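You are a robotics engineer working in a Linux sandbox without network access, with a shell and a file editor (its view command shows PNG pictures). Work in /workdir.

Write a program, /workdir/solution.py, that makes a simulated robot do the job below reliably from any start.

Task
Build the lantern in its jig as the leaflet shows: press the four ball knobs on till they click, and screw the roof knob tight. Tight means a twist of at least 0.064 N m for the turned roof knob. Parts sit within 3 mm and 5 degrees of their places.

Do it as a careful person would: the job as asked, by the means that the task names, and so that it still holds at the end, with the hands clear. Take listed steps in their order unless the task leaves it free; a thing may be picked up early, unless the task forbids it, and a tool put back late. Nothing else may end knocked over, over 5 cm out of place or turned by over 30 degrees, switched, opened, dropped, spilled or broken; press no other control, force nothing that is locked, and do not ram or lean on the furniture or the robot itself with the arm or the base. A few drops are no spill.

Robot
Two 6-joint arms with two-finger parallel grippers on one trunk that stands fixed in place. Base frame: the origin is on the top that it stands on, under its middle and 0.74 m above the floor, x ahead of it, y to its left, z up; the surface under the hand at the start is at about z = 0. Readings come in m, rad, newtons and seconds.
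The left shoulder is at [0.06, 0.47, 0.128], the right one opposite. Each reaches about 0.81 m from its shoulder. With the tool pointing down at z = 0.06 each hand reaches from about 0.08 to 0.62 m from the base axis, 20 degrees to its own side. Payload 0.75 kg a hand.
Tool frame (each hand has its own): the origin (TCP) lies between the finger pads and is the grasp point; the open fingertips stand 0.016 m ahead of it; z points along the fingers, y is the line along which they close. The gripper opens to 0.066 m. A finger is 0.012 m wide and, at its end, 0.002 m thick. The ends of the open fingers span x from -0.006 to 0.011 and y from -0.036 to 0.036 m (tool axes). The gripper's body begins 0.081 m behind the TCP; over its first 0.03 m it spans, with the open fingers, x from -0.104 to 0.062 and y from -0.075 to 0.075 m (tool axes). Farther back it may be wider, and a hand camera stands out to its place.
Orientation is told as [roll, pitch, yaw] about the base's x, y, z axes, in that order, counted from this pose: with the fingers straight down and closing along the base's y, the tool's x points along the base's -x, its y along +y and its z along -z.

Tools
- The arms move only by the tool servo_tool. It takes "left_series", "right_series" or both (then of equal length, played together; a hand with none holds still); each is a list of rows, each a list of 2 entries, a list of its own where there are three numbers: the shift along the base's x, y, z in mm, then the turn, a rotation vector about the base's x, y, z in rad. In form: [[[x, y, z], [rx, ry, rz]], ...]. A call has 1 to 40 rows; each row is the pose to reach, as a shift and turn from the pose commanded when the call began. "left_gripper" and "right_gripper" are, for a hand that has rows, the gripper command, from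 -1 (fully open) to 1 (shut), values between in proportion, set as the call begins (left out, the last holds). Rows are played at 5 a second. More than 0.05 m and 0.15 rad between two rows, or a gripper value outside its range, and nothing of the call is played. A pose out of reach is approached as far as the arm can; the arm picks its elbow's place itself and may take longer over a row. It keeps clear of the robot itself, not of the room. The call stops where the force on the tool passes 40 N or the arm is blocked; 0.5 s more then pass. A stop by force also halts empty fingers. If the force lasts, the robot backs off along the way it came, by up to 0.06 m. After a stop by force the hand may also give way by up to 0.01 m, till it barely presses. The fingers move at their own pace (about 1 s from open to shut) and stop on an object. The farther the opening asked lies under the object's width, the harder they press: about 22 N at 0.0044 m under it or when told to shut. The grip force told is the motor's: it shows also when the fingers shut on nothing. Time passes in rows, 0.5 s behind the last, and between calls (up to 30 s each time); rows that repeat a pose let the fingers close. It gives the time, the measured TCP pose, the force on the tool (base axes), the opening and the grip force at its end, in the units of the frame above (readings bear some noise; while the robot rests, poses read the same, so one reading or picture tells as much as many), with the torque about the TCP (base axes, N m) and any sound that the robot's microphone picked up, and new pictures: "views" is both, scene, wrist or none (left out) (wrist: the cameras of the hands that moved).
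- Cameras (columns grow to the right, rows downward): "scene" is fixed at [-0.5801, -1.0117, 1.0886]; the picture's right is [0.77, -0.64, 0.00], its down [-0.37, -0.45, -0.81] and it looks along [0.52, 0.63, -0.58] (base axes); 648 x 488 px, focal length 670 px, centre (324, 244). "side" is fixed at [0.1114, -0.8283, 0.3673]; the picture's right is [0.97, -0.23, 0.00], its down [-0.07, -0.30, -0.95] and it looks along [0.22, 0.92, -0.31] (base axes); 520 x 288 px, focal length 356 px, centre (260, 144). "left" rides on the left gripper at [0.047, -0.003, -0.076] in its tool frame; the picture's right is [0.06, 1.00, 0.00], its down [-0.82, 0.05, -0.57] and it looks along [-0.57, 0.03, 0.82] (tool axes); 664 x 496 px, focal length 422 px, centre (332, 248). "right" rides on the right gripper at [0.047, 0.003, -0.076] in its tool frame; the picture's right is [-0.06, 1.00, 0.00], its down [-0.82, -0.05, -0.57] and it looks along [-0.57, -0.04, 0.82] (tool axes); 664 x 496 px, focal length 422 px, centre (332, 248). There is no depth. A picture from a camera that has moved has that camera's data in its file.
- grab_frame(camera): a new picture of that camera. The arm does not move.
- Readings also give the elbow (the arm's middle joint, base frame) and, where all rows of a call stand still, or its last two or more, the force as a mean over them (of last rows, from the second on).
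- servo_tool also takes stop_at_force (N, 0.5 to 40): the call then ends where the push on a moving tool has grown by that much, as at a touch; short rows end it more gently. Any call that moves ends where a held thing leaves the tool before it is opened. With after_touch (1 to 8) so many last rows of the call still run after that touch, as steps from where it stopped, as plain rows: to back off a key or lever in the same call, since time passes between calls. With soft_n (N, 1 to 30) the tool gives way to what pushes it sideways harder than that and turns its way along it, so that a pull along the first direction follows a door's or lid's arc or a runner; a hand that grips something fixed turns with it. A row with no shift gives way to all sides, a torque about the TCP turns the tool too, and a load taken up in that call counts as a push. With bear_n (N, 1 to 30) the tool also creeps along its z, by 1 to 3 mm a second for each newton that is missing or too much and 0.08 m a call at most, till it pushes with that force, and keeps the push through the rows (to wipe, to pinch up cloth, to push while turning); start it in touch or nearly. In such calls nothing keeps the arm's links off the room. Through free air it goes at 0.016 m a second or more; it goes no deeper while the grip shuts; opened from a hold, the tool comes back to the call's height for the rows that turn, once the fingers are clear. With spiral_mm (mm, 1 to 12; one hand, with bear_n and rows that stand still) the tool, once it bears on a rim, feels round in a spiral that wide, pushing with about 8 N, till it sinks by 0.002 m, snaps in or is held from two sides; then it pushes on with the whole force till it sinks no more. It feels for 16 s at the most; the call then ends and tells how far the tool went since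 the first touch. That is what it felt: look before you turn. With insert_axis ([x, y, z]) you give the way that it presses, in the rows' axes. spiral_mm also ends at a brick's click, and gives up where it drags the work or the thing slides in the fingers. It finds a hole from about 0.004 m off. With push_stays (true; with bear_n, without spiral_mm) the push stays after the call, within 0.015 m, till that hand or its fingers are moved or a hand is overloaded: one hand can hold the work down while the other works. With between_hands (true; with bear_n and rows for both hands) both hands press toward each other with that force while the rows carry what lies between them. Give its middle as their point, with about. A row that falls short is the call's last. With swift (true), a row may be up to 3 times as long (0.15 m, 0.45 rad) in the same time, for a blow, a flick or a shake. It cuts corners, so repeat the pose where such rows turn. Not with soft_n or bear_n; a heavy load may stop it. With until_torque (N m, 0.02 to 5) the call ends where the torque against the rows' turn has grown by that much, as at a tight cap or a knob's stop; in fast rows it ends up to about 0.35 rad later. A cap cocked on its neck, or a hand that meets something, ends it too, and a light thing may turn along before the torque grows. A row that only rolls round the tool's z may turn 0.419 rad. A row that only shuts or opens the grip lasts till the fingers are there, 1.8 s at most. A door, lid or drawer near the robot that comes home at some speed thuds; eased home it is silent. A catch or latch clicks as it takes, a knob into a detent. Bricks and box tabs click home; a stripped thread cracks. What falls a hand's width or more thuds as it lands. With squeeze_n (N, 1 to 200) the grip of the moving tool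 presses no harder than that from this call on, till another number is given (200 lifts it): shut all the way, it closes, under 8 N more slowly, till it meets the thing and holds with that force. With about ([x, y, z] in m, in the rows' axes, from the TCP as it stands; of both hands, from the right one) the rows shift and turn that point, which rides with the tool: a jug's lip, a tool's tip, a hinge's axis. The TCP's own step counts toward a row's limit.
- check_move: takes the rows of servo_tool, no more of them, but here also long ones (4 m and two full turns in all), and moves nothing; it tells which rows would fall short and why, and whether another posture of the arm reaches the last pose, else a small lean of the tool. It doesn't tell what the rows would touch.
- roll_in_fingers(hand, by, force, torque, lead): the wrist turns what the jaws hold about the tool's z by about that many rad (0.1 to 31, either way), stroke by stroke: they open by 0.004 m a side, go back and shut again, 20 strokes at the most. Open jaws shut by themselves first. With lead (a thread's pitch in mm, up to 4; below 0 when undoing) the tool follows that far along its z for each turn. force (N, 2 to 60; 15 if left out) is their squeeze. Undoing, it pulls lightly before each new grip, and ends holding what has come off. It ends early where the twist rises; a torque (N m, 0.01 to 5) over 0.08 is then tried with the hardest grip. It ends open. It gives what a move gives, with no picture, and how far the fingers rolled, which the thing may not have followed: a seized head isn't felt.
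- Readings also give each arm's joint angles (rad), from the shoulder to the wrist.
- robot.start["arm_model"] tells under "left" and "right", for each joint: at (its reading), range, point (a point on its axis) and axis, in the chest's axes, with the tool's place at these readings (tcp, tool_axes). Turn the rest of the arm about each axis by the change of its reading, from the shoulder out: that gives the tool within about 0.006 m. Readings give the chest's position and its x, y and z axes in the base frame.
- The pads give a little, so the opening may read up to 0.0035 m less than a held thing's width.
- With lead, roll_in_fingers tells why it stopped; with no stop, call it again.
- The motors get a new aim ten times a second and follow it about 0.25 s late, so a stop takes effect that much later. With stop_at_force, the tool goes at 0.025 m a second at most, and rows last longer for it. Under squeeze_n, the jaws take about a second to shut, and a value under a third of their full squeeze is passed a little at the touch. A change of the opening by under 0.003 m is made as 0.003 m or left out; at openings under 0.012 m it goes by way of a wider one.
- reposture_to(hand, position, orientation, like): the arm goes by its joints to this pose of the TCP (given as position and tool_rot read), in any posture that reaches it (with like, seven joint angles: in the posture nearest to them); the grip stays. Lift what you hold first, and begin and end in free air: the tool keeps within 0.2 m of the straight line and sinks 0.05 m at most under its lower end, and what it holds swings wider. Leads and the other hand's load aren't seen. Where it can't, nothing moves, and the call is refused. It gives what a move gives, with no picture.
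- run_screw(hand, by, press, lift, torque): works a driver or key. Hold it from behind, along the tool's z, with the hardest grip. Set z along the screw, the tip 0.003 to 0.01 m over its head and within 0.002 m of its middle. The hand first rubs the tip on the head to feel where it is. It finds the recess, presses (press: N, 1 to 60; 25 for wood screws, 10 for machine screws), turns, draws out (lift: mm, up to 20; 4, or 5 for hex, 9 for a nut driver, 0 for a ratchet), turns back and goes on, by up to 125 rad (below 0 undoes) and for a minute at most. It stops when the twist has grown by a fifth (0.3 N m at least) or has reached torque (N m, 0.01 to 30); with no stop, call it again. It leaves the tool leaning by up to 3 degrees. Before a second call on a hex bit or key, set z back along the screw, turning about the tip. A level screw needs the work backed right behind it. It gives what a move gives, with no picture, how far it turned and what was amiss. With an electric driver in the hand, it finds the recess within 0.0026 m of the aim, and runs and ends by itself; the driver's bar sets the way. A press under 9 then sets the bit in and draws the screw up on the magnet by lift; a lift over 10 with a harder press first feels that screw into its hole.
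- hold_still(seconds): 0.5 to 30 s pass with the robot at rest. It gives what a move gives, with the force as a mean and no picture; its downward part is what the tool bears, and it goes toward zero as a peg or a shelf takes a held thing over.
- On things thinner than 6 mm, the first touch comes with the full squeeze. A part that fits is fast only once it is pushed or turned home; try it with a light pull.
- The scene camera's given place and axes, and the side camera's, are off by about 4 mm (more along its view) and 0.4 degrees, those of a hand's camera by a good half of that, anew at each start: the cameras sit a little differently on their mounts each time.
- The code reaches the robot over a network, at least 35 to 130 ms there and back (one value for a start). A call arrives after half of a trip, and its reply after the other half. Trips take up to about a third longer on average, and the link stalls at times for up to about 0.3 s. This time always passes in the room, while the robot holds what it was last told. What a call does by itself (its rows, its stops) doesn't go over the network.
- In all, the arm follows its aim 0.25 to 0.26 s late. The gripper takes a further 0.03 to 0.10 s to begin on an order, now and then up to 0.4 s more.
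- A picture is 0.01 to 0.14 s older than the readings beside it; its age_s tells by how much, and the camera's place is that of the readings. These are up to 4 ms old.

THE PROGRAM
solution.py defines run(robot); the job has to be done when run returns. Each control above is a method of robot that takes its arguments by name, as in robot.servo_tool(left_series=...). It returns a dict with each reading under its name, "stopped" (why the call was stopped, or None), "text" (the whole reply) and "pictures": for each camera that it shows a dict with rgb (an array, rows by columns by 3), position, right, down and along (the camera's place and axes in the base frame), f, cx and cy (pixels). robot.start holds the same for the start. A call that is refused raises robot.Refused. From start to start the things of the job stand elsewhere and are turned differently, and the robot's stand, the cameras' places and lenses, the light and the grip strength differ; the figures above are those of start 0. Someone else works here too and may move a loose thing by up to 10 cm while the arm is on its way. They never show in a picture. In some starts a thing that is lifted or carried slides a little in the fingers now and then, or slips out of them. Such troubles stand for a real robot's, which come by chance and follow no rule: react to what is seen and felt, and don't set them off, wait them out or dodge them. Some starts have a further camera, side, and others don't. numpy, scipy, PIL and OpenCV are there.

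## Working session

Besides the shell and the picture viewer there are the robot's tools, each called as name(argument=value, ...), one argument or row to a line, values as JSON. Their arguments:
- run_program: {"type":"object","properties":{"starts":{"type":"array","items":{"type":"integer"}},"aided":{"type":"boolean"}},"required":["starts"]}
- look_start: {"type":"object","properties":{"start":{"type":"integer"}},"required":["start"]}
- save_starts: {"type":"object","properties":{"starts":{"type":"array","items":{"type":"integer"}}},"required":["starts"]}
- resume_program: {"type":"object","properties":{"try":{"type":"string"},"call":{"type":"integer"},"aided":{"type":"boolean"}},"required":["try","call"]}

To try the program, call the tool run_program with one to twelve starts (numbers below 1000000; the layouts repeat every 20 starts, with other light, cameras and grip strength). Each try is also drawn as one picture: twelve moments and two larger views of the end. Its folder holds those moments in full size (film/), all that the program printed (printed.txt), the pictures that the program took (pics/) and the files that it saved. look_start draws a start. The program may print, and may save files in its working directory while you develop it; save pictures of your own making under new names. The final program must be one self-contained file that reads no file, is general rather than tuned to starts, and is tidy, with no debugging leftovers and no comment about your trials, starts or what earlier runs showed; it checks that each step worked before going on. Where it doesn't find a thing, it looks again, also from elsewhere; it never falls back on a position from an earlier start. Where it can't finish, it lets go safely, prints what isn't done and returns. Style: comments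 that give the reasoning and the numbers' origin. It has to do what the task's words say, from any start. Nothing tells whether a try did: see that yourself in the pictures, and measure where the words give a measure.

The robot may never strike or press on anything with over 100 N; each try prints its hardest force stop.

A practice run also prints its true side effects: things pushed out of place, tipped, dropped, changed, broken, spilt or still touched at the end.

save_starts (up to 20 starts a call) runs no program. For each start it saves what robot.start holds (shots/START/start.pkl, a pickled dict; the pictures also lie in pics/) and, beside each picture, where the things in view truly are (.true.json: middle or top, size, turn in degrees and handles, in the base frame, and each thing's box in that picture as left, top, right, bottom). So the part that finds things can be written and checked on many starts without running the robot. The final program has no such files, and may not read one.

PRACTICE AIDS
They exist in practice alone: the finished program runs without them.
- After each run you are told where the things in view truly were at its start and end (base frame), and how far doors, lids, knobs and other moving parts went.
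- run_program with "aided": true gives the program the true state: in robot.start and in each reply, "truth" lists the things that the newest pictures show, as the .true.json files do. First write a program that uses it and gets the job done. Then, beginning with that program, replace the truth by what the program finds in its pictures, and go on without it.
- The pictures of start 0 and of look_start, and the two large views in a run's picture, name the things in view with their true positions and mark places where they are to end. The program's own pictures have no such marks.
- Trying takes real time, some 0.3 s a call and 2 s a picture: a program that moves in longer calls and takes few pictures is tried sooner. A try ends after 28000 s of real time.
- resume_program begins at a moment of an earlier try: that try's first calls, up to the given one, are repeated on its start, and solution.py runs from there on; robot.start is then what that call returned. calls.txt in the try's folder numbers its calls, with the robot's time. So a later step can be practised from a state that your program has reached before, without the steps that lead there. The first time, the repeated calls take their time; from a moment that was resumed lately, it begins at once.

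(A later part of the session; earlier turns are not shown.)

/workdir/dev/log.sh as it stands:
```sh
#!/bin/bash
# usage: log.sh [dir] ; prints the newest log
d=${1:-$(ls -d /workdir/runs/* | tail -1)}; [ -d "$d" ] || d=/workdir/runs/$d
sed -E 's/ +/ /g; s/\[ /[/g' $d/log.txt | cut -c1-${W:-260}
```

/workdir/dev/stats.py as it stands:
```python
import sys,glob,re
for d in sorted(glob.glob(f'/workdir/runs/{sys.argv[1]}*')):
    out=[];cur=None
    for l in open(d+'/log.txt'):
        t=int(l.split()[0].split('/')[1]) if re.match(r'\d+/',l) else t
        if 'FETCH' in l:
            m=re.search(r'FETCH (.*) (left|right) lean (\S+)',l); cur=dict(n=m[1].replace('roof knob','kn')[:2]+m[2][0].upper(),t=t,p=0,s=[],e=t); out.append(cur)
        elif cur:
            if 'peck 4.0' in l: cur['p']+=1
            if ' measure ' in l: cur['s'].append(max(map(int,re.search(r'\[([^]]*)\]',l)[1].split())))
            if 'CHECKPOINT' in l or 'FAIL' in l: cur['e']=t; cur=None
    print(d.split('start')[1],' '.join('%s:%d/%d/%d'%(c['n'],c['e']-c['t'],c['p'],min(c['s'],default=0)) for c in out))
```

run_program(
  starts=[40,41,42,43,44,45,46,47,49,52,53,55],
  aided=true,
)

```text
start 40: the program ran to its end; ended at 1723 s after 774 calls; force stops 0; side effects: lantern finial is still touched; picture: runs/017_start40/film.png
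truly, at the start (base frame, m): corner post middle [0.247, 0.165, 0.083], turned -90.0 degrees; cross panel middle [0.247, 0.285, 0.064], turned -90.0 degrees; corner post middle [0.309, 0.165, 0.083], turned -90.0 degrees; cross panel middle [0.309, 0.285, 0.064], turned -90.0 degrees; corner post middle [0.371, 0.165, 0.083], turned -90.0 degrees; cross panel middle [0.371, 0.285, 0.064], turned -90.0 degrees; corner post middle [0.433, 0.165, 0.083], turned -90.0 degrees; cross panel middle [0.433, 0.285, 0.064], turned -90.0 degrees; pillar candle middle [0.486, 0.073, 0.033], turned -160.0 degrees; square top frame middle [0.3, -0.19, 0.017], turned -90.0 degrees; tin roof middle [0.496, -0.2, 0.035], turned 89.0 degrees; ball knob middle [0.409, -0.301, 0.01], turned -145.0 degrees; ball knob middle [0.365, -0.325, 0.01], turned 97.0 degrees; ball knob middle [0.503, -0.108, 0.01], turned -66.0 degrees; ball knob middle [0.276, -0.361, 0.01], turned -119.0 degrees; turned roof knob middle [0.496, 0.222, 0.022], turned 144.0 degrees
truly, at the end (base frame, m): corner post middle [0.375, -0.048, 0.089], turned -89.0 degrees; cross panel middle [0.263, 0.008, 0.085], turned -90.0 degrees; corner post middle [0.263, 0.064, 0.09], turned -90.0 degrees; cross panel middle [0.318, 0.064, 0.085], turned 0.0 degrees; corner post middle [0.375, 0.064, 0.09], turned -90.0 degrees; cross panel middle [0.375, 0.008, 0.085], turned -90.0 degrees; corner post middle [0.263, -0.048, 0.089], turned -90.0 degrees; cross panel middle [0.319, -0.048, 0.085], turned 0.0 degrees; pillar candle middle [0.319, 0.009, 0.052], turned -180.0 degrees; square top frame middle [0.318, 0.006, 0.152], turned -180.0 degrees; tin roof middle [0.318, 0.005, 0.184], turned 90.0 degrees; ball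 knob middle [0.375, 0.063, 0.167], turned -19.0 degrees; ball knob middle [0.262, 0.062, 0.167], turned -125.0 degrees; ball knob middle [0.263, -0.05, 0.166], turned -45.0 degrees; ball knob middle [0.375, -0.05, 0.167], turned 159.0 degrees; turned roof knob middle [0.318, 0.004, 0.231], turned -176.0 degrees

start 41: the program ran to its end; ended at 1760 s after 771 calls; force stops 0; side effects: lantern finial is still touched; picture: runs/017_start41/film.png
truly, at the start (base frame, m): corner post middle [0.247, 0.165, 0.083], turned -90.0 degrees; cross panel middle [0.247, 0.285, 0.064], turned -90.0 degrees; corner post middle [0.309, 0.165, 0.083], turned -90.0 degrees; cross panel middle [0.309, 0.285, 0.064], turned -90.0 degrees; corner post middle [0.371, 0.165, 0.083], turned -90.0 degrees; cross panel middle [0.371, 0.285, 0.064], turned -90.0 degrees; corner post middle [0.433, 0.165, 0.083], turned -90.0 degrees; cross panel middle [0.433, 0.285, 0.064], turned -90.0 degrees; pillar candle middle [0.449, -0.138, 0.033], turned 87.0 degrees; square top frame middle [0.3, -0.19, 0.017], turned -90.0 degrees; tin roof middle [0.576, -0.295, 0.035], turned 27.0 degrees; ball knob middle [0.178, -0.058, 0.01], turned 52.0 degrees; ball knob middle [0.443, -0.054, 0.01], turned -5.0 degrees; ball knob middle [0.422, -0.25, 0.01], turned -19.0 degrees; ball knob middle [0.161, -0.22, 0.01], turned 74.0 degrees; turned roof knob middle [0.122, 0.013, 0.022], turned -73.0 degrees
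truly, at the end (base frame, m): corner post middle [0.373, -0.049, 0.089], turned 178.0 degrees; cross panel middle [0.263, 0.011, 0.085], turned -92.0 degrees; corner post middle [0.265, 0.067, 0.089], turned -92.0 degrees; cross panel middle [0.321, 0.065, 0.085], turned -2.0 degrees; corner post middle [0.377, 0.063, 0.089], turned -92.0 degrees; cross panel middle [0.375, 0.007, 0.085], turned -92.0 degrees; corner post middle [0.261, -0.045, 0.089], turned -92.0 degrees; cross panel middle [0.317, -0.047, 0.085], turned -2.0 degrees; pillar candle middle [0.32, 0.01, 0.052], turned 43.0 degrees; square top frame middle [0.318, 0.008, 0.151], turned 178.0 degrees; tin roof middle [0.317, 0.007, 0.183], turned 88.0 degrees; ball knob middle [0.376, 0.063, 0.167], turned 23.0 degrees; ball knob middle [0.264, 0.066, 0.167], turned -45.0 degrees; ball knob middle [0.26, -0.046, 0.166], turned 101.0 degrees; ball knob middle [0.372, -0.049, 0.167], turned -147.0 degrees; turned roof knob middle [0.317, 0.007, 0.23], turned -4.0 degrees

start 42: the program ran to its end; ended at 1765 s after 826 calls; force stops 0; side effects: none; picture: runs/017_start42/film.png
truly, at the start (base frame, m): corner post middle [0.247, 0.165, 0.083], turned -90.0 degrees; cross panel middle [0.247, 0.285, 0.064], turned -90.0 degrees; corner post middle [0.309, 0.165, 0.083], turned -90.0 degrees; cross panel middle [0.309, 0.285, 0.064], turned -90.0 degrees; corner post middle [0.371, 0.165, 0.083], turned -90.0 degrees; cross panel middle [0.371, 0.285, 0.064], turned -90.0 degrees; corner post middle [0.433, 0.165, 0.083], turned -90.0 degrees; cross panel middle [0.433, 0.285, 0.064], turned -90.0 degrees; pillar candle middle [0.502, -0.079, 0.033], turned -147.0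 degrees; square top frame middle [0.3, -0.19, 0.017], turned -90.0 degrees; tin roof middle [0.481, -0.262, 0.035], turned 74.0 degrees; ball knob middle [0.337, -0.422, 0.01], turned -8.0 degrees; ball knob middle [0.211, 0.033, 0.01], turned 1.0 degrees; ball knob middle [0.175, -0.314, 0.01], turned 85.0 degrees; ball knob middle [0.096, -0.036, 0.01], turned -155.0 degrees; turned roof knob middle [0.517, 0.066, 0.022], turned 132.0 degrees
truly, at the end (base frame, m): corner post middle [0.375, -0.047, 0.089], turned -90.0 degrees; cross panel middle [0.264, 0.011, 0.085], turned -92.0 degrees; corner post middle [0.266, 0.067, 0.089], turned -91.0 degrees; cross panel middle [0.322, 0.066, 0.085], turned -1.0 degrees; corner post middle [0.378, 0.065, 0.089], turned -90.0 degrees; cross panel middle [0.376, 0.008, 0.085], turned -91.0 degrees; corner post middle [0.263, -0.045, 0.089], turned -91.0 degrees; cross panel middle [0.319, -0.046, 0.085], turned -2.0 degrees; pillar candle middle [0.321, 0.011, 0.052], turned -129.0 degrees; square top frame middle [0.32, 0.01, 0.151], turned 179.0 degrees; tin roof middle [0.319, 0.011, 0.183], turned 89.0 degrees; ball knob middle [0.263, -0.045, 0.166], turned -93.0 degrees; ball knob middle [0.378, 0.065, 0.166], turned -99.0 degrees; ball knob middle [0.375, -0.048, 0.166], turned -79.0 degrees; ball knob middle [0.266, 0.067, 0.166], turned -117.0 degrees; turned roof knob middle [0.319, 0.011, 0.23], turned 150.0 degrees

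start 43: the program ran to its end; ended at 1698 s after 719 calls; force stops 0; side effects: none; picture: runs/017_start43/film.png
truly, at the start (base frame, m): corner post middle [0.247, 0.215, 0.083], turned -90.0 degrees; cross panel middle [0.247, 0.335, 0.064], turned -90.0 degrees; corner post middle [0.309, 0.215, 0.083], turned -90.0 degrees; cross panel middle [0.309, 0.335, 0.064], turned -90.0 degrees; corner post middle [0.371, 0.215, 0.083], turned -90.0 degrees; cross panel middle [0.371, 0.335, 0.064], turned -90.0 degrees; corner post middle [0.433, 0.215, 0.083], turned -90.0 degrees; cross panel middle [0.433, 0.335, 0.064], turned -90.0 degrees; pillar candle middle [0.553, 0.396, 0.033], turned 173.0 degrees; square top frame middle [0.3, -0.14, 0.017], turned -90.0 degrees; tin roof middle [0.442, -0.202, 0.035], turned -176.0 degrees; ball knob middle [0.408, -0.285, 0.01], turned 109.0 degrees; ball knob middle [0.145, -0.016, 0.01], turned -25.0 degrees; ball knob middle [0.191, -0.176, 0.01], turned -7.0 degrees; ball knob middle [0.119, -0.18, 0.01], turned 116.0 degrees; turned roof knob middle [0.173, -0.082, 0.022], turned 149.0 degrees
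truly, at the end (base frame, m): corner post middle [0.378, 0.114, 0.089], turned 178.0 degrees; cross panel middle [0.264, 0.062, 0.085], turned 88.0 degrees; corner post middle [0.266, 0.118, 0.089], turned 178.0 degrees; cross panel middle [0.323, 0.116, 0.085], turned -2.0 degrees; corner post middle [0.262, 0.006, 0.089], turned -92.0 degrees; cross panel middle [0.376, 0.057, 0.085], turned -93.0 degrees; corner post middle [0.374, 0.002, 0.089], turned -92.0 degrees; cross panel middle [0.317, 0.004, 0.085], turned -3.0 degrees; pillar candle middle [0.321, 0.059, 0.052], turned 91.0 degrees; square top frame middle [0.32, 0.06, 0.151], turned -92.0 degrees; tin roof middle [0.32, 0.06, 0.183], turned 176.0 degrees; ball knob middle [0.374, 0.002, 0.166], turned 43.0 degrees; ball knob middle [0.266, 0.118, 0.166], turned 43.0 degrees; ball knob middle [0.262, 0.006, 0.166], turned -134.0 degrees; ball knob middle [0.378, 0.114, 0.166], turned 154.0 degrees; turned roof knob middle [0.32, 0.06, 0.23], turned 125.0 degrees

start 44: the program ran to its end; ended at 1786 s after 811 calls; force stops 0; side effects: lantern roof is still touched; lantern finial is still touched; picture: runs/017_start44/film.png
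truly, at the start (base frame, m): corner post middle [0.247, 0.115, 0.083], turned -90.0 degrees; cross panel middle [0.247, 0.235, 0.064], turned -90.0 degrees; corner post middle [0.309, 0.115, 0.083], turned -90.0 degrees; cross panel middle [0.309, 0.235, 0.064], turned -90.0 degrees; corner post middle [0.371, 0.115, 0.083], turned -90.0 degrees; cross panel middle [0.371, 0.235, 0.064], turned -90.0 degrees; corner post middle [0.433, 0.115, 0.083], turned -90.0 degrees; cross panel middle [0.433, 0.235, 0.064], turned -90.0 degrees; pillar candle middle [0.384, 0.358, 0.033], turned -44.0 degrees; square top frame middle [0.3, -0.24, 0.017], turned -90.0 degrees; tin roof middle [0.473, -0.263, 0.035], turned 136.0 degrees; ball knob middle [0.19, -0.467, 0.01], turned 8.0 degrees; ball knob middle [0.18, -0.277, 0.01], turned -139.0 degrees; ball knob middle [0.456, -0.391, 0.01], turned -132.0 degrees; ball knob middle [0.243, -0.37, 0.01], turned -96.0 degrees; turned roof knob middle [0.473, -0.1, 0.022], turned -67.0 degrees
truly, at the end (base frame, m): corner post middle [0.377, -0.098, 0.089], turned -91.0 degrees; cross panel middle [0.321, -0.097, 0.086], turned 178.0 degrees; corner post middle [0.266, -0.095, 0.092], turned 179.0 degrees; cross panel middle [0.267, -0.039, 0.085], turned -91.0 degrees; corner post middle [0.38, 0.015, 0.089], turned -91.0 degrees; cross panel middle [0.324, 0.015, 0.086], turned -1.0 degrees; corner post middle [0.268, 0.017, 0.092], turned -90.0 degrees; cross panel middle [0.378, -0.042, 0.085], turned -91.0 degrees; pillar candle middle [0.32, -0.041, 0.052], turned -23.0 degrees; square top frame middle [0.325, -0.04, 0.153], turned 179.0 degrees; tin roof middle [0.328, -0.041, 0.186], turned -91.0 degrees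; ball knob middle [0.383, 0.015, 0.167], turned -135.0 degrees; ball knob middle [0.38, -0.098, 0.167], turned 82.0 degrees; ball knob middle [0.268, -0.095, 0.169], turned 165.0 degrees; ball knob middle [0.271, 0.017, 0.169], turned 106.0 degrees; turned roof knob middle [0.331, -0.041, 0.233], turned -109.0 degrees

start 45: the program ran to its end; ended at 1643 s after 702 calls; force stops 0; side effects: lantern roof is still touched; lantern finial is still touched; picture: runs/017_start45/film.png
truly, at the start (base frame, m): corner post middle [0.197, 0.115, 0.083], turned -90.0 degrees; cross panel middle [0.197, 0.235, 0.064], turned -90.0 degrees; corner post middle [0.259, 0.115, 0.083], turned -90.0 degrees; cross panel middle [0.259, 0.235, 0.064], turned -90.0 degrees; corner post middle [0.321, 0.115, 0.083], turned -90.0 degrees; cross panel middle [0.321, 0.235, 0.064], turned -90.0 degrees; corner post middle [0.383, 0.115, 0.083], turned -90.0 degrees; cross panel middle [0.383, 0.235, 0.064], turned -90.0 degrees; pillar candle middle [0.079, -0.056, 0.033], turned -3.0 degrees; square top frame middle [0.25, -0.24, 0.017], turned -90.0 degrees; tin roof middle [0.517, -0.341, 0.035], turned 72.0 degrees; ball knob middle [0.13, -0.122, 0.01], turned 39.0 degrees; ball knob middle [0.175, -0.367, 0.01], turned -31.0 degrees; ball knob middle [0.446, -0.241, 0.01], turned 123.0 degrees; ball knob middle [0.385, -0.202, 0.01], turned 72.0 degrees; turned roof knob middle [0.439, -0.087, 0.022], turned -15.0 degrees
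truly, at the end (base frame, m): corner post middle [0.324, -0.101, 0.089], turned -92.0 degrees; cross panel middle [0.267, -0.099, 0.085], turned 178.0 degrees; corner post middle [0.212, -0.097, 0.089], turned 178.0 degrees; cross panel middle [0.213, -0.041, 0.087], turned -92.0 degrees; corner post middle [0.327, 0.011, 0.093], turned 179.0 degrees; cross panel middle [0.325, -0.045, 0.087], turned -92.0 degrees; corner post middle [0.216, 0.014, 0.093], turned -92.0 degrees; cross panel middle [0.272, 0.013, 0.085], turned -2.0 degrees; pillar candle middle [0.27, -0.04, 0.052], turned -165.0 degrees; square top frame middle [0.269, -0.047, 0.153], turned 178.0 degrees; tin roof middle [0.269, -0.053, 0.191], turned 88.0 degrees; ball knob middle [0.212, -0.101, 0.167], turned 77.0 degrees; ball knob middle [0.327, 0.007, 0.171], turned -173.0 degrees; ball knob middle [0.215, 0.011, 0.17], turned -98.0 degrees; ball knob middle [0.324, -0.105, 0.167], turned 167.0 degrees; turned roof knob middle [0.269, -0.061, 0.238], turned -46.0 degrees

start 46: the program ran to its end; ended at 1731 s after 746 calls; force stops 0; side effects: none; picture: runs/017_start46/film.png
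truly, at the start (base frame, m): corner post middle [0.197, 0.265, 0.083], turned -90.0 degrees; cross panel middle [0.197, 0.385, 0.064], turned -90.0 degrees; corner post middle [0.259, 0.265, 0.083], turned -90.0 degrees; cross panel middle [0.259, 0.385, 0.064], turned -90.0 degrees; corner post middle [0.321, 0.265, 0.083], turned -90.0 degrees; cross panel middle [0.321, 0.385, 0.064], turned -90.0 degrees; corner post middle [0.383, 0.265, 0.083], turned -90.0 degrees; cross panel middle [0.383, 0.385, 0.064], turned -90.0 degrees; pillar candle middle [0.077, 0.15, 0.033], turned 135.0 degrees; square top frame middle [0.25, -0.09, 0.017], turned -90.0 degrees; tin roof middle [0.445, -0.095, 0.035], turned -94.0 degrees; ball knob middle [0.307, -0.284, 0.01], turned 69.0 degrees; ball knob middle [0.113, -0.153, 0.01], turned 133.0 degrees; ball knob middle [0.504, 0.054, 0.01], turned -3.0 degrees; ball knob middle [0.297, -0.222, 0.01], turned 35.0 degrees; turned roof knob middle [0.425, 0.121, 0.022], turned -42.0 degrees
truly, at the end (base frame, m): corner post middle [0.328, 0.164, 0.089], turned 178.0 degrees; cross panel middle [0.272, 0.166, 0.085], turned 178.0 degrees; corner post middle [0.216, 0.168, 0.089], turned -92.0 degrees; cross panel middle [0.214, 0.112, 0.085], turned -92.0 degrees; corner post middle [0.212, 0.056, 0.089], turned -92.0 degrees; cross panel middle [0.326, 0.108, 0.085], turned -92.0 degrees; corner post middle [0.324, 0.052, 0.089], turned -92.0 degrees; cross panel middle [0.268, 0.054, 0.085], turned -2.0 degrees; pillar candle middle [0.27, 0.109, 0.052], turned 34.0 degrees; square top frame middle [0.27, 0.11, 0.151], turned -92.0 degrees; tin roof middle [0.27, 0.11, 0.183], turned -3.0 degrees; ball knob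 middle [0.212, 0.056, 0.166], turned -53.0 degrees; ball knob middle [0.328, 0.164, 0.166], turned -177.0 degrees; ball knob middle [0.216, 0.168, 0.166], turned -59.0 degrees; ball knob middle [0.324, 0.052, 0.166], turned 132.0 degrees; turned roof knob middle [0.27, 0.11, 0.23], turned -16.0 degrees

start 47: the program ran to its end; ended at 1679 s after 767 calls; force stops 0; side effects: none; picture: runs/017_start47/film.png
truly, at the start (base frame, m): corner post middle [0.247, 0.165, 0.083], turned -90.0 degrees; cross panel middle [0.247, 0.285, 0.064], turned -90.0 degrees; corner post middle [0.309, 0.165, 0.083], turned -90.0 degrees; cross panel middle [0.309, 0.285, 0.064], turned -90.0 degrees; corner post middle [0.371, 0.165, 0.083], turned -90.0 degrees; cross panel middle [0.371, 0.285, 0.064], turned -90.0 degrees; corner post middle [0.433, 0.165, 0.083], turned -90.0 degrees; cross panel middle [0.433, 0.285, 0.064], turned -90.0 degrees; pillar candle middle [0.598, 0.333, 0.033], turned -3.0 degrees; square top frame middle [0.3, -0.19, 0.017], turned -90.0 degrees; tin roof middle [0.454, -0.159, 0.035], turned -14.0 degrees; ball knob middle [0.504, -0.277, 0.01], turned 75.0 degrees; ball knob middle [0.429, -0.391, 0.01], turned 110.0 degrees; ball knob middle [0.053, -0.322, 0.01], turned -19.0 degrees; ball knob middle [0.289, -0.31, 0.01], turned -66.0 degrees; turned roof knob middle [0.434, -0.333, 0.022], turned 15.0 degrees
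truly, at the end (base frame, m): corner post middle [0.374, -0.048, 0.089], turned 178.0 degrees; cross panel middle [0.264, 0.013, 0.085], turned -92.0 degrees; corner post middle [0.266, 0.068, 0.089], turned -92.0 degrees; cross panel middle [0.322, 0.066, 0.085], turned -2.0 degrees; corner post middle [0.378, 0.064, 0.089], turned -92.0 degrees; cross panel middle [0.376, 0.008, 0.085], turned -92.0 degrees; corner post middle [0.262, -0.044, 0.089], turned -92.0 degrees; cross panel middle [0.318, -0.046, 0.085], turned -2.0 degrees; pillar candle middle [0.32, 0.009, 0.052], turned -65.0 degrees; square top frame middle [0.32, 0.01, 0.151], turned 178.0 degrees; tin roof middle [0.32, 0.011, 0.183], turned -3.0 degrees; ball knob middle [0.262, -0.044, 0.166], turned 34.0 degrees; ball knob middle [0.266, 0.068, 0.166], turned 69.0 degrees; ball knob middle [0.374, -0.048, 0.166], turned 139.0 degrees; ball knob middle [0.378, 0.064, 0.166], turned 52.0 degrees; turned roof knob middle [0.32, 0.011, 0.23], turned -37.0 degrees

start 49: the program ran to its end; ended at 218 s after 82 calls; force stops 0; side effects: none; picture: runs/017_start49/film.png
truly, at the start (base frame, m): corner post middle [0.247, 0.115, 0.083], turned -90.0 degrees; cross panel middle [0.247, 0.235, 0.064], turned -90.0 degrees; corner post middle [0.309, 0.115, 0.083], turned -90.0 degrees; cross panel middle [0.309, 0.235, 0.064], turned -90.0 degrees; corner post middle [0.371, 0.115, 0.083], turned -90.0 degrees; cross panel middle [0.371, 0.235, 0.064], turned -90.0 degrees; corner post middle [0.433, 0.115, 0.083], turned -90.0 degrees; cross panel middle [0.433, 0.235, 0.064], turned -90.0 degrees; pillar candle middle [0.501, -0.129, 0.033], turned -178.0 degrees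; square top frame middle [0.3, -0.24, 0.017], turned -90.0 degrees; tin roof middle [0.54, -0.347, 0.035], turned -85.0 degrees; ball knob middle [0.467, -0.244, 0.01], turned -51.0 degrees; ball knob middle [0.336, -0.365, 0.01], turned -86.0 degrees; ball knob middle [0.229, -0.376, 0.01], turned -46.0 degrees; ball knob middle [0.425, -0.374, 0.01], turned -132.0 degrees; turned roof knob middle [0.168, -0.092, 0.022], turned 5.0 degrees
truly, at the end (base frame, m): corner post middle [0.247, 0.115, 0.083], turned -90.0 degrees; cross panel middle [0.247, 0.235, 0.064], turned -90.0 degrees; corner post middle [0.309, 0.115, 0.083], turned -90.0 degrees; cross panel middle [0.309, 0.235, 0.064], turned -90.0 degrees; corner post middle [0.371, 0.115, 0.083], turned -90.0 degrees; cross panel middle [0.371, 0.235, 0.064], turned -90.0 degrees; corner post middle [0.433, 0.115, 0.083], turned -90.0 degrees; cross panel middle [0.433, 0.235, 0.064], turned -90.0 degrees; pillar candle middle [0.464, -0.069, 0.024], turned -90.0 degrees; square top frame middle [0.3, -0.24, 0.017], turned -90.0 degrees; tin roof middle [0.54, -0.347, 0.035], turned -85.0 degrees; ball knob middle [0.467, -0.244, 0.01], turned -51.0 degrees; ball knob middle [0.336, -0.365, 0.01], turned -86.0 degrees; ball knob middle [0.229, -0.376, 0.01], turned -46.0 degrees; ball knob middle [0.425, -0.374, 0.01], turned -132.0 degrees; turned roof knob middle [0.168, -0.092, 0.022], turned 5.0 degrees

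start 52: the program ran to its end; ended at 1599 s after 672 calls; force stops 0; side effects: lantern roof is still touched; lantern finial is still touched; picture: runs/017_start52/film.png
truly, at the start (base frame, m): corner post middle [0.197, 0.265, 0.083], turned -90.0 degrees; cross panel middle [0.197, 0.385, 0.064], turned -90.0 degrees; corner post middle [0.259, 0.265, 0.083], turned -90.0 degrees; cross panel middle [0.259, 0.385, 0.064], turned -90.0 degrees; corner post middle [0.321, 0.265, 0.083], turned -90.0 degrees; cross panel middle [0.321, 0.385, 0.064], turned -90.0 degrees; corner post middle [0.383, 0.265, 0.083], turned -90.0 degrees; cross panel middle [0.383, 0.385, 0.064], turned -90.0 degrees; pillar candle middle [0.374, 0.518, 0.033], turned 51.0 degrees; square top frame middle [0.25, -0.09, 0.017], turned -90.0 degrees; tin roof middle [0.385, -0.278, 0.035], turned -161.0 degrees; ball knob middle [0.201, -0.256, 0.01], turned -18.0 degrees; ball knob middle [0.113, -0.044, 0.01], turned -123.0 degrees; ball knob middle [0.136, 0.032, 0.01], turned -90.0 degrees; ball knob middle [0.454, -0.067, 0.01], turned -29.0 degrees; turned roof knob middle [0.46, 0.117, 0.022], turned -141.0 degrees
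truly, at the end (base frame, m): corner post middle [0.322, 0.166, 0.098], turned 178.0 degrees; cross panel middle [0.267, 0.168, 0.088], turned 178.0 degrees; corner post middle [0.211, 0.17, 0.09], turned -92.0 degrees; cross panel middle [0.209, 0.114, 0.086], turned -92.0 degrees; corner post middle [0.207, 0.058, 0.091], turned -91.0 degrees; cross panel middle [0.321, 0.11, 0.086], turned -92.0 degrees; corner post middle [0.319, 0.054, 0.099], turned -91.0 degrees; cross panel middle [0.263, 0.056, 0.088], turned -2.0 degrees; pillar candle middle [0.27, 0.11, 0.052], turned 170.0 degrees; square top frame middle [0.26, 0.114, 0.156], turned -92.0 degrees; tin roof middle [0.257, 0.117, 0.191], turned -2.0 degrees; ball knob middle [0.313, 0.056, 0.176], turned 82.0 degrees; ball knob middle [0.316, 0.168, 0.175], turned -25.0 degrees; ball knob middle [0.205, 0.172, 0.167], turned 82.0 degrees; ball knob middle [0.202, 0.06, 0.168], turned -35.0 degrees; turned roof knob middle [0.253, 0.121, 0.238], turned -143.0 degrees

start 53: the program ran to its end; ended at 1622 s after 705 calls; force stops 0; side effects: lantern finial is still touched; picture: runs/017_start53/film.png
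truly, at the start (base frame, m): corner post middle [0.247, 0.115, 0.083], turned -90.0 degrees; cross panel middle [0.247, 0.235, 0.064], turned -90.0 degrees; corner post middle [0.309, 0.115, 0.083], turned -90.0 degrees; cross panel middle [0.309, 0.235, 0.064], turned -90.0 degrees; corner post middle [0.371, 0.115, 0.083], turned -90.0 degrees; cross panel middle [0.371, 0.235, 0.064], turned -90.0 degrees; corner post middle [0.433, 0.115, 0.083], turned -90.0 degrees; cross panel middle [0.433, 0.235, 0.064], turned -90.0 degrees; pillar candle middle [0.499, 0.048, 0.033], turned -81.0 degrees; square top frame middle [0.3, -0.24, 0.017], turned -90.0 degrees; tin roof middle [0.536, -0.371, 0.035], turned 81.0 degrees; ball knob middle [0.179, -0.27, 0.01], turned -117.0 degrees; ball knob middle [0.089, -0.262, 0.01], turned 54.0 degrees; ball knob middle [0.52, -0.258, 0.01], turned -91.0 degrees; ball knob middle [0.485, -0.13, 0.01], turned 121.0 degrees; turned roof knob middle [0.185, -0.133, 0.022], turned 129.0 degrees
truly, at the end (base frame, m): corner post middle [0.373, -0.097, 0.09], turned -92.0 degrees; cross panel middle [0.317, -0.095, 0.085], turned 178.0 degrees; corner post middle [0.261, -0.093, 0.09], turned 178.0 degrees; cross panel middle [0.263, -0.037, 0.085], turned -92.0 degrees; corner post middle [0.377, 0.015, 0.09], turned -92.0 degrees; cross panel middle [0.321, 0.017, 0.085], turned -2.0 degrees; corner post middle [0.265, 0.019, 0.089], turned 178.0 degrees; cross panel middle [0.374, -0.041, 0.085], turned -92.0 degrees; pillar candle middle [0.32, -0.041, 0.052], turned -142.0 degrees; square top frame middle [0.317, -0.038, 0.152], turned 178.0 degrees; tin roof middle [0.309, -0.035, 0.195], turned 87.0 degrees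; ball knob middle [0.264, 0.02, 0.167], turned 58.0 degrees; ball knob middle [0.376, 0.016, 0.167], turned -147.0 degrees; ball knob middle [0.372, -0.096, 0.168], turned 11.0 degrees; ball knob middle [0.26, -0.092, 0.167], turned 162.0 degrees; turned roof knob middle [0.298, -0.032, 0.241], turned -120.0 degrees

start 55: the program ran to its end; ended at 1921 s after 819 calls; force stops 0; side effects: lantern finial is still touched; picture: runs/017_start55/film.png
truly, at the start (base frame, m): corner post middle [0.247, 0.215, 0.083], turned -90.0 degrees; cross panel middle [0.247, 0.335, 0.064], turned -90.0 degrees; corner post middle [0.309, 0.215, 0.083], turned -90.0 degrees; cross panel middle [0.309, 0.335, 0.064], turned -90.0 degrees; corner post middle [0.371, 0.215, 0.083], turned -90.0 degrees; cross panel middle [0.371, 0.335, 0.064], turned -90.0 degrees; corner post middle [0.433, 0.215, 0.083], turned -90.0 degrees; cross panel middle [0.433, 0.335, 0.064], turned -90.0 degrees; pillar candle middle [0.507, -0.034, 0.033], turned -78.0 degrees; square top frame middle [0.3, -0.14, 0.017], turned -90.0 degrees; tin roof middle [0.47, -0.211, 0.035], turned -80.0 degrees; ball knob middle [0.183, 0.09, 0.01], turned 145.0 degrees; ball knob middle [0.391, -0.299, 0.01], turned 134.0 degrees; ball knob middle [0.431, -0.052, 0.01], turned -54.0 degrees; ball knob middle [0.273, -0.376, 0.01], turned 101.0 degrees; turned roof knob middle [0.467, 0.119, 0.022], turned 108.0 degrees
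truly, at the end (base frame, m): corner post middle [0.372, 0.002, 0.091], turned 178.0 degrees; cross panel middle [0.262, 0.061, 0.085], turned -92.0 degrees; corner post middle [0.264, 0.118, 0.089], turned -92.0 degrees; cross panel middle [0.32, 0.116, 0.086], turned -2.0 degrees; corner post middle [0.376, 0.114, 0.091], turned -92.0 degrees; cross panel middle [0.374, 0.058, 0.085], turned -92.0 degrees; corner post middle [0.26, 0.006, 0.089], turned -92.0 degrees; cross panel middle [0.316, 0.004, 0.086], turned -2.0 degrees; pillar candle middle [0.32, 0.061, 0.052], turned -60.0 degrees; square top frame middle [0.316, 0.06, 0.152], turned -92.0 degrees; tin roof middle [0.312, 0.059, 0.188], turned -92.0 degrees; ball knob middle [0.374, 0.114, 0.168], turned 24.0 degrees; ball knob middle [0.262, 0.118, 0.167], turned 72.0 degrees; ball knob middle [0.258, 0.005, 0.167], turned -95.0 degrees; ball knob middle [0.37, 0.002, 0.168], turned -82.0 degrees; turned roof knob middle [0.307, 0.059, 0.235], turned 146.0 degrees
```

```bash
cd /workdir; for d in runs/017*; do echo == $d; dev/log.sh $d | grep -E "FAIL|MISHAP|SEARCH|STOPPED|TEXT" | grep -vE "taken|heard: snap'" | cut -c1-200 | head -8; done; python3 dev/stats.py 017
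```

```text
== runs/017_start40
415/857 TEXT ['heard: pop']
418/862 MISHAP the ball knob has not clicked
774/1722 STOPPED stopped in row 24 (left hand): the held thing left the tool; the commanded pose is now the measured one
774/1722 TEXT ['stopped in row 24 (left hand): the held thing left the tool; the commanded pose is now the measured one']
774/1722 FAIL 18 Trouble('the left arm stopped: stopped in row 24 (left hand): the held thing left the tool; the commanded pose is now the measured one') ['screw:319', 'sweep:273', 'follow:60']
== runs/017_start41
15/48 SEARCH candle
424/900 SEARCH ball knob
685/1513 STOPPED stopped in row 7 (left hand): the held thing left the tool; the commanded pose is now the measured one
685/1513 TEXT ['stopped in row 7 (left hand): the held thing left the tool; the commanded pose is now the measured one']
771/1760 STOPPED stopped in row 23 (left hand): the held thing left the tool; the commanded pose is now the measured one
771/1760 TEXT ['stopped in row 23 (left hand): the held thing left the tool; the commanded pose is now the measured one']
771/1760 FAIL 18 Trouble('the left arm stopped: stopped in row 23 (left hand): the held thing left the tool; the commanded pose is now the measured one') ['screw:319', 'sweep:273', 'follow:60']
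== runs/017_start42
437/851 MISHAP the ball knob has not clicked
== runs/017_start43
495/1027 MISHAP the ball knob has not clicked
508/1050 TEXT ['heard: pop']
511/1054 MISHAP the ball knob has not clicked
== runs/017_start44
23/63 SEARCH candle
423/866 MISHAP the ball knob has not clicked
480/980 MISHAP the ball knob has not clicked
537/1094 MISHAP the ball knob has not clicked
811/1786 STOPPED stopped in row 24 (right hand): the held thing left the tool; the commanded pose is now the measured one
811/1786 TEXT ['stopped in row 24 (right hand): the held thing left the tool; the commanded pose is now the measured one']
811/1786 FAIL 18 Trouble('the right arm stopped: stopped in row 24 (right hand): the held thing left the tool; the commanded pose is now the measured one') ['screw:319', 'sweep:273', 'follow:60']
== runs/017_start45
702/1643 STOPPED stopped in row 20 (right hand): the held thing left the tool; the commanded pose is now the measured one
702/1643 TEXT ['stopped in row 20 (right hand): the held thing left the tool; the commanded pose is now the measured one']
702/1643 FAIL 18 Trouble('the right arm stopped: stopped in row 20 (right hand): the held thing left the tool; the commanded pose is now the measured one') ['screw:319', 'sweep:273', 'follow:60']
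== runs/017_start46
22/54 SEARCH candle
504/1023 MISHAP the ball knob has not clicked
525/1058 MISHAP the ball knob has not clicked
545/1091 MISHAP the ball knob has not clicked
== runs/017_start47
== runs/017_start49
29/72 STOPPED stopped in row 7 (right hand): the held thing left the tool; the commanded pose is now the measured one
29/72 TEXT ['stopped in row 7 (right hand): the held thing left the tool; the commanded pose is now the measured one']
29/72 MISHAP the right arm stopped: stopped in row 7 (right hand): the held thing left the tool; the commanded pose is now the measured one
32/79 SEARCH candle
82/218 FAIL 2 Trouble('a candle is nowhere to be seen') ['build_next:346', 'set_in:234', 'recover:265', 'search:137']
== runs/017_start52
409/853 SEARCH ball knob
672/1599 STOPPED stopped in row 20 (left hand): the held thing left the tool; the commanded pose is now the measured one
672/1599 TEXT ['stopped in row 20 (left hand): the held thing left the tool; the commanded pose is now the measured one']
672/1599 FAIL 18 Trouble('the left arm stopped: stopped in row 20 (left hand): the held thing left the tool; the commanded pose is now the measured one') ['screw:319', 'sweep:273', 'follow:60']
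== runs/017_start53
705/1622 STOPPED stopped in row 25 (right hand): the held thing left the tool; the commanded pose is now the measured one
705/1622 TEXT ['stopped in row 25 (right hand): the held thing left the tool; the commanded pose is now the measured one']
705/1622 FAIL 18 Trouble('the right arm stopped: stopped in row 25 (right hand): the held thing left the tool; the commanded pose is now the measured one') ['screw:319', 'sweep:273', 'follow:60']
== runs/017_start55
49/142 SEARCH candle
411/884 STOPPED stopped in row 8 (left hand): the held thing left the tool; the commanded pose is now the measured one
411/884 TEXT ['stopped in row 8 (left hand): the held thing left the tool; the commanded pose is now the measured one']
411/884 MISHAP the left arm stopped: stopped in row 8 (left hand): the held thing left the tool; the commanded pose is now the measured one
414/890 SEARCH frame
819/1921 STOPPED stopped in row 14 (left hand): the held thing left the tool; the commanded pose is now the measured one
819/1921 TEXT ['stopped in row 14 (left hand): the held thing left the tool; the commanded pose is now the measured one']
819/1921 FAIL 18 Trouble('the left arm stopped: stopped in row 14 (left hand): the held thing left the tool; the commanded pose is now the measured one') ['screw:319', 'sweep:273', 'follow:60']
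40 caL:65/1/70 poR:75/1/78 poL:87/1/81 poL:58/1/79 poL:62/1/76 paL:82/1/70 paL:78/1/83 paL:86/1/79 paL:74/1/77 frR:78/1/79 baR:0/1/88 baL:34/0/0 baR:80/1/86 baR:68/1/87 baR:78/1/88 roR:57/1/83 knL:75/1/74
41 caR:0/0/0 caR:64/1/66 poL:84/1/74 poL:81/1/69 poL:67/1/70 poL:67/1/72 paL:75/1/69 paL:87/1/78 paL:81/1/79 paL:68/1/79 frR:75/1/69 baR:80/1/85 baL:0/0/0 baL:74/1/84 baR:73/1/81 baR:70/1/74 roR:69/1/74 knL:78/1/69
42 caR:62/1/72 poR:78/2/74 poL:66/1/71 poL:59/1/76 poL:63/1/74 paL:74/1/82 paL:75/1/77 paL:86/1/76 paL:87/2/77 frR:73/1/74 baR:0/1/81 baR:25/0/0 baL:76/1/90 baL:68/1/85 baR:71/1/89 roR:70/1/76 knL:79/1/71
43 caL:59/1/74 poL:56/1/87 poL:73/1/72 poL:66/1/76 poL:79/1/75 paL:69/1/81 paL:56/1/88 paL:76/1/87 paL:68/1/72 frL:68/1/75 baR:80/1/78 baL:70/1/77 baR:87/1/79 baL:0/1/75 baL:0/0/0 baL:26/0/0 roR:77/1/77 knL:79/1/72
44 caL:0/0/0 caL:74/1/69 poR:72/1/80 poL:62/1/86 poR:77/1/72 poL:83/1/73 paR:80/1/86 paL:74/2/78 paL:66/1/77 paL:69/1/80 frR:65/1/73 baR:0/1/90 baL:38/0/0 baR:0/1/88 baL:36/0/0 baR:0/1/90 baR:32/0/0 baR:76/1/67 roR:66/1/74 knR:64/1/74
45 caR:67/1/80 poR:69/1/80 poR:68/1/78 poL:66/1/71 poL:80/1/67 paR:74/1/80 paL:77/1/76 paL:75/1/77 paL:70/1/79 frR:70/1/82 baR:73/1/83 baR:72/1/83 baR:84/1/84 baR:81/2/88 roR:57/1/79 knR:72/1/79
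46 caL:0/0/0 caL:52/1/79 poL:51/1/74 poL:53/1/79 poL:74/1/75 poL:81/1/75 paL:75/1/80 paL:66/1/80 paL:77/1/73 paL:80/1/78 frL:79/1/77 baR:62/1/80 baR:61/1/86 baL:73/1/82 baL:0/1/89 baL:0/0/0 baL:0/0/0 baL:23/0/0 roR:78/1/78 knL:77/1/78
47 caL:60/1/73 poL:64/1/85 poL:65/1/77 poL:53/1/73 poL:67/1/75 paL:76/2/77 paL:77/1/84 paL:75/1/77 paL:81/1/81 frR:70/1/72 baR:60/1/84 baR:63/1/84 baR:74/1/86 baR:70/1/82 roR:61/1/79 knR:60/1/72
49 caR:170/0/0
52 caL:81/1/83 poL:61/1/76 poL:78/1/78 poL:64/1/78 poL:72/1/79 paL:96/1/76 paL:65/1/84 paL:77/1/78 paL:78/1/82 frL:67/1/81 baR:61/1/86 baR:0/0/0 baL:59/1/81 baL:78/1/74 baL:75/1/84 roR:70/1/75 knL:66/1/76
53 caL:65/1/68 poR:72/1/84 poL:67/1/85 poR:60/1/79 poL:64/1/77 paR:85/1/82 paL:63/1/84 paL:71/1/79 paL:74/1/83 frR:73/1/75 baR:70/1/88 baR:76/1/87 baR:86/1/74 baR:73/1/77 roR:60/1/76 knR:70/1/82
55 caR:69/1/75 poL:82/1/86 poL:91/1/76 poL:71/1/74 poL:70/1/80 paL:84/1/73 paL:61/1/82 paL:80/1/78 paL:66/1/79 frL:0/0/0 frL:76/1/80 baR:87/2/79 baR:69/1/89 baR:84/1/94 baL:82/2/94 roR:82/1/75 knL:84/1/69
```

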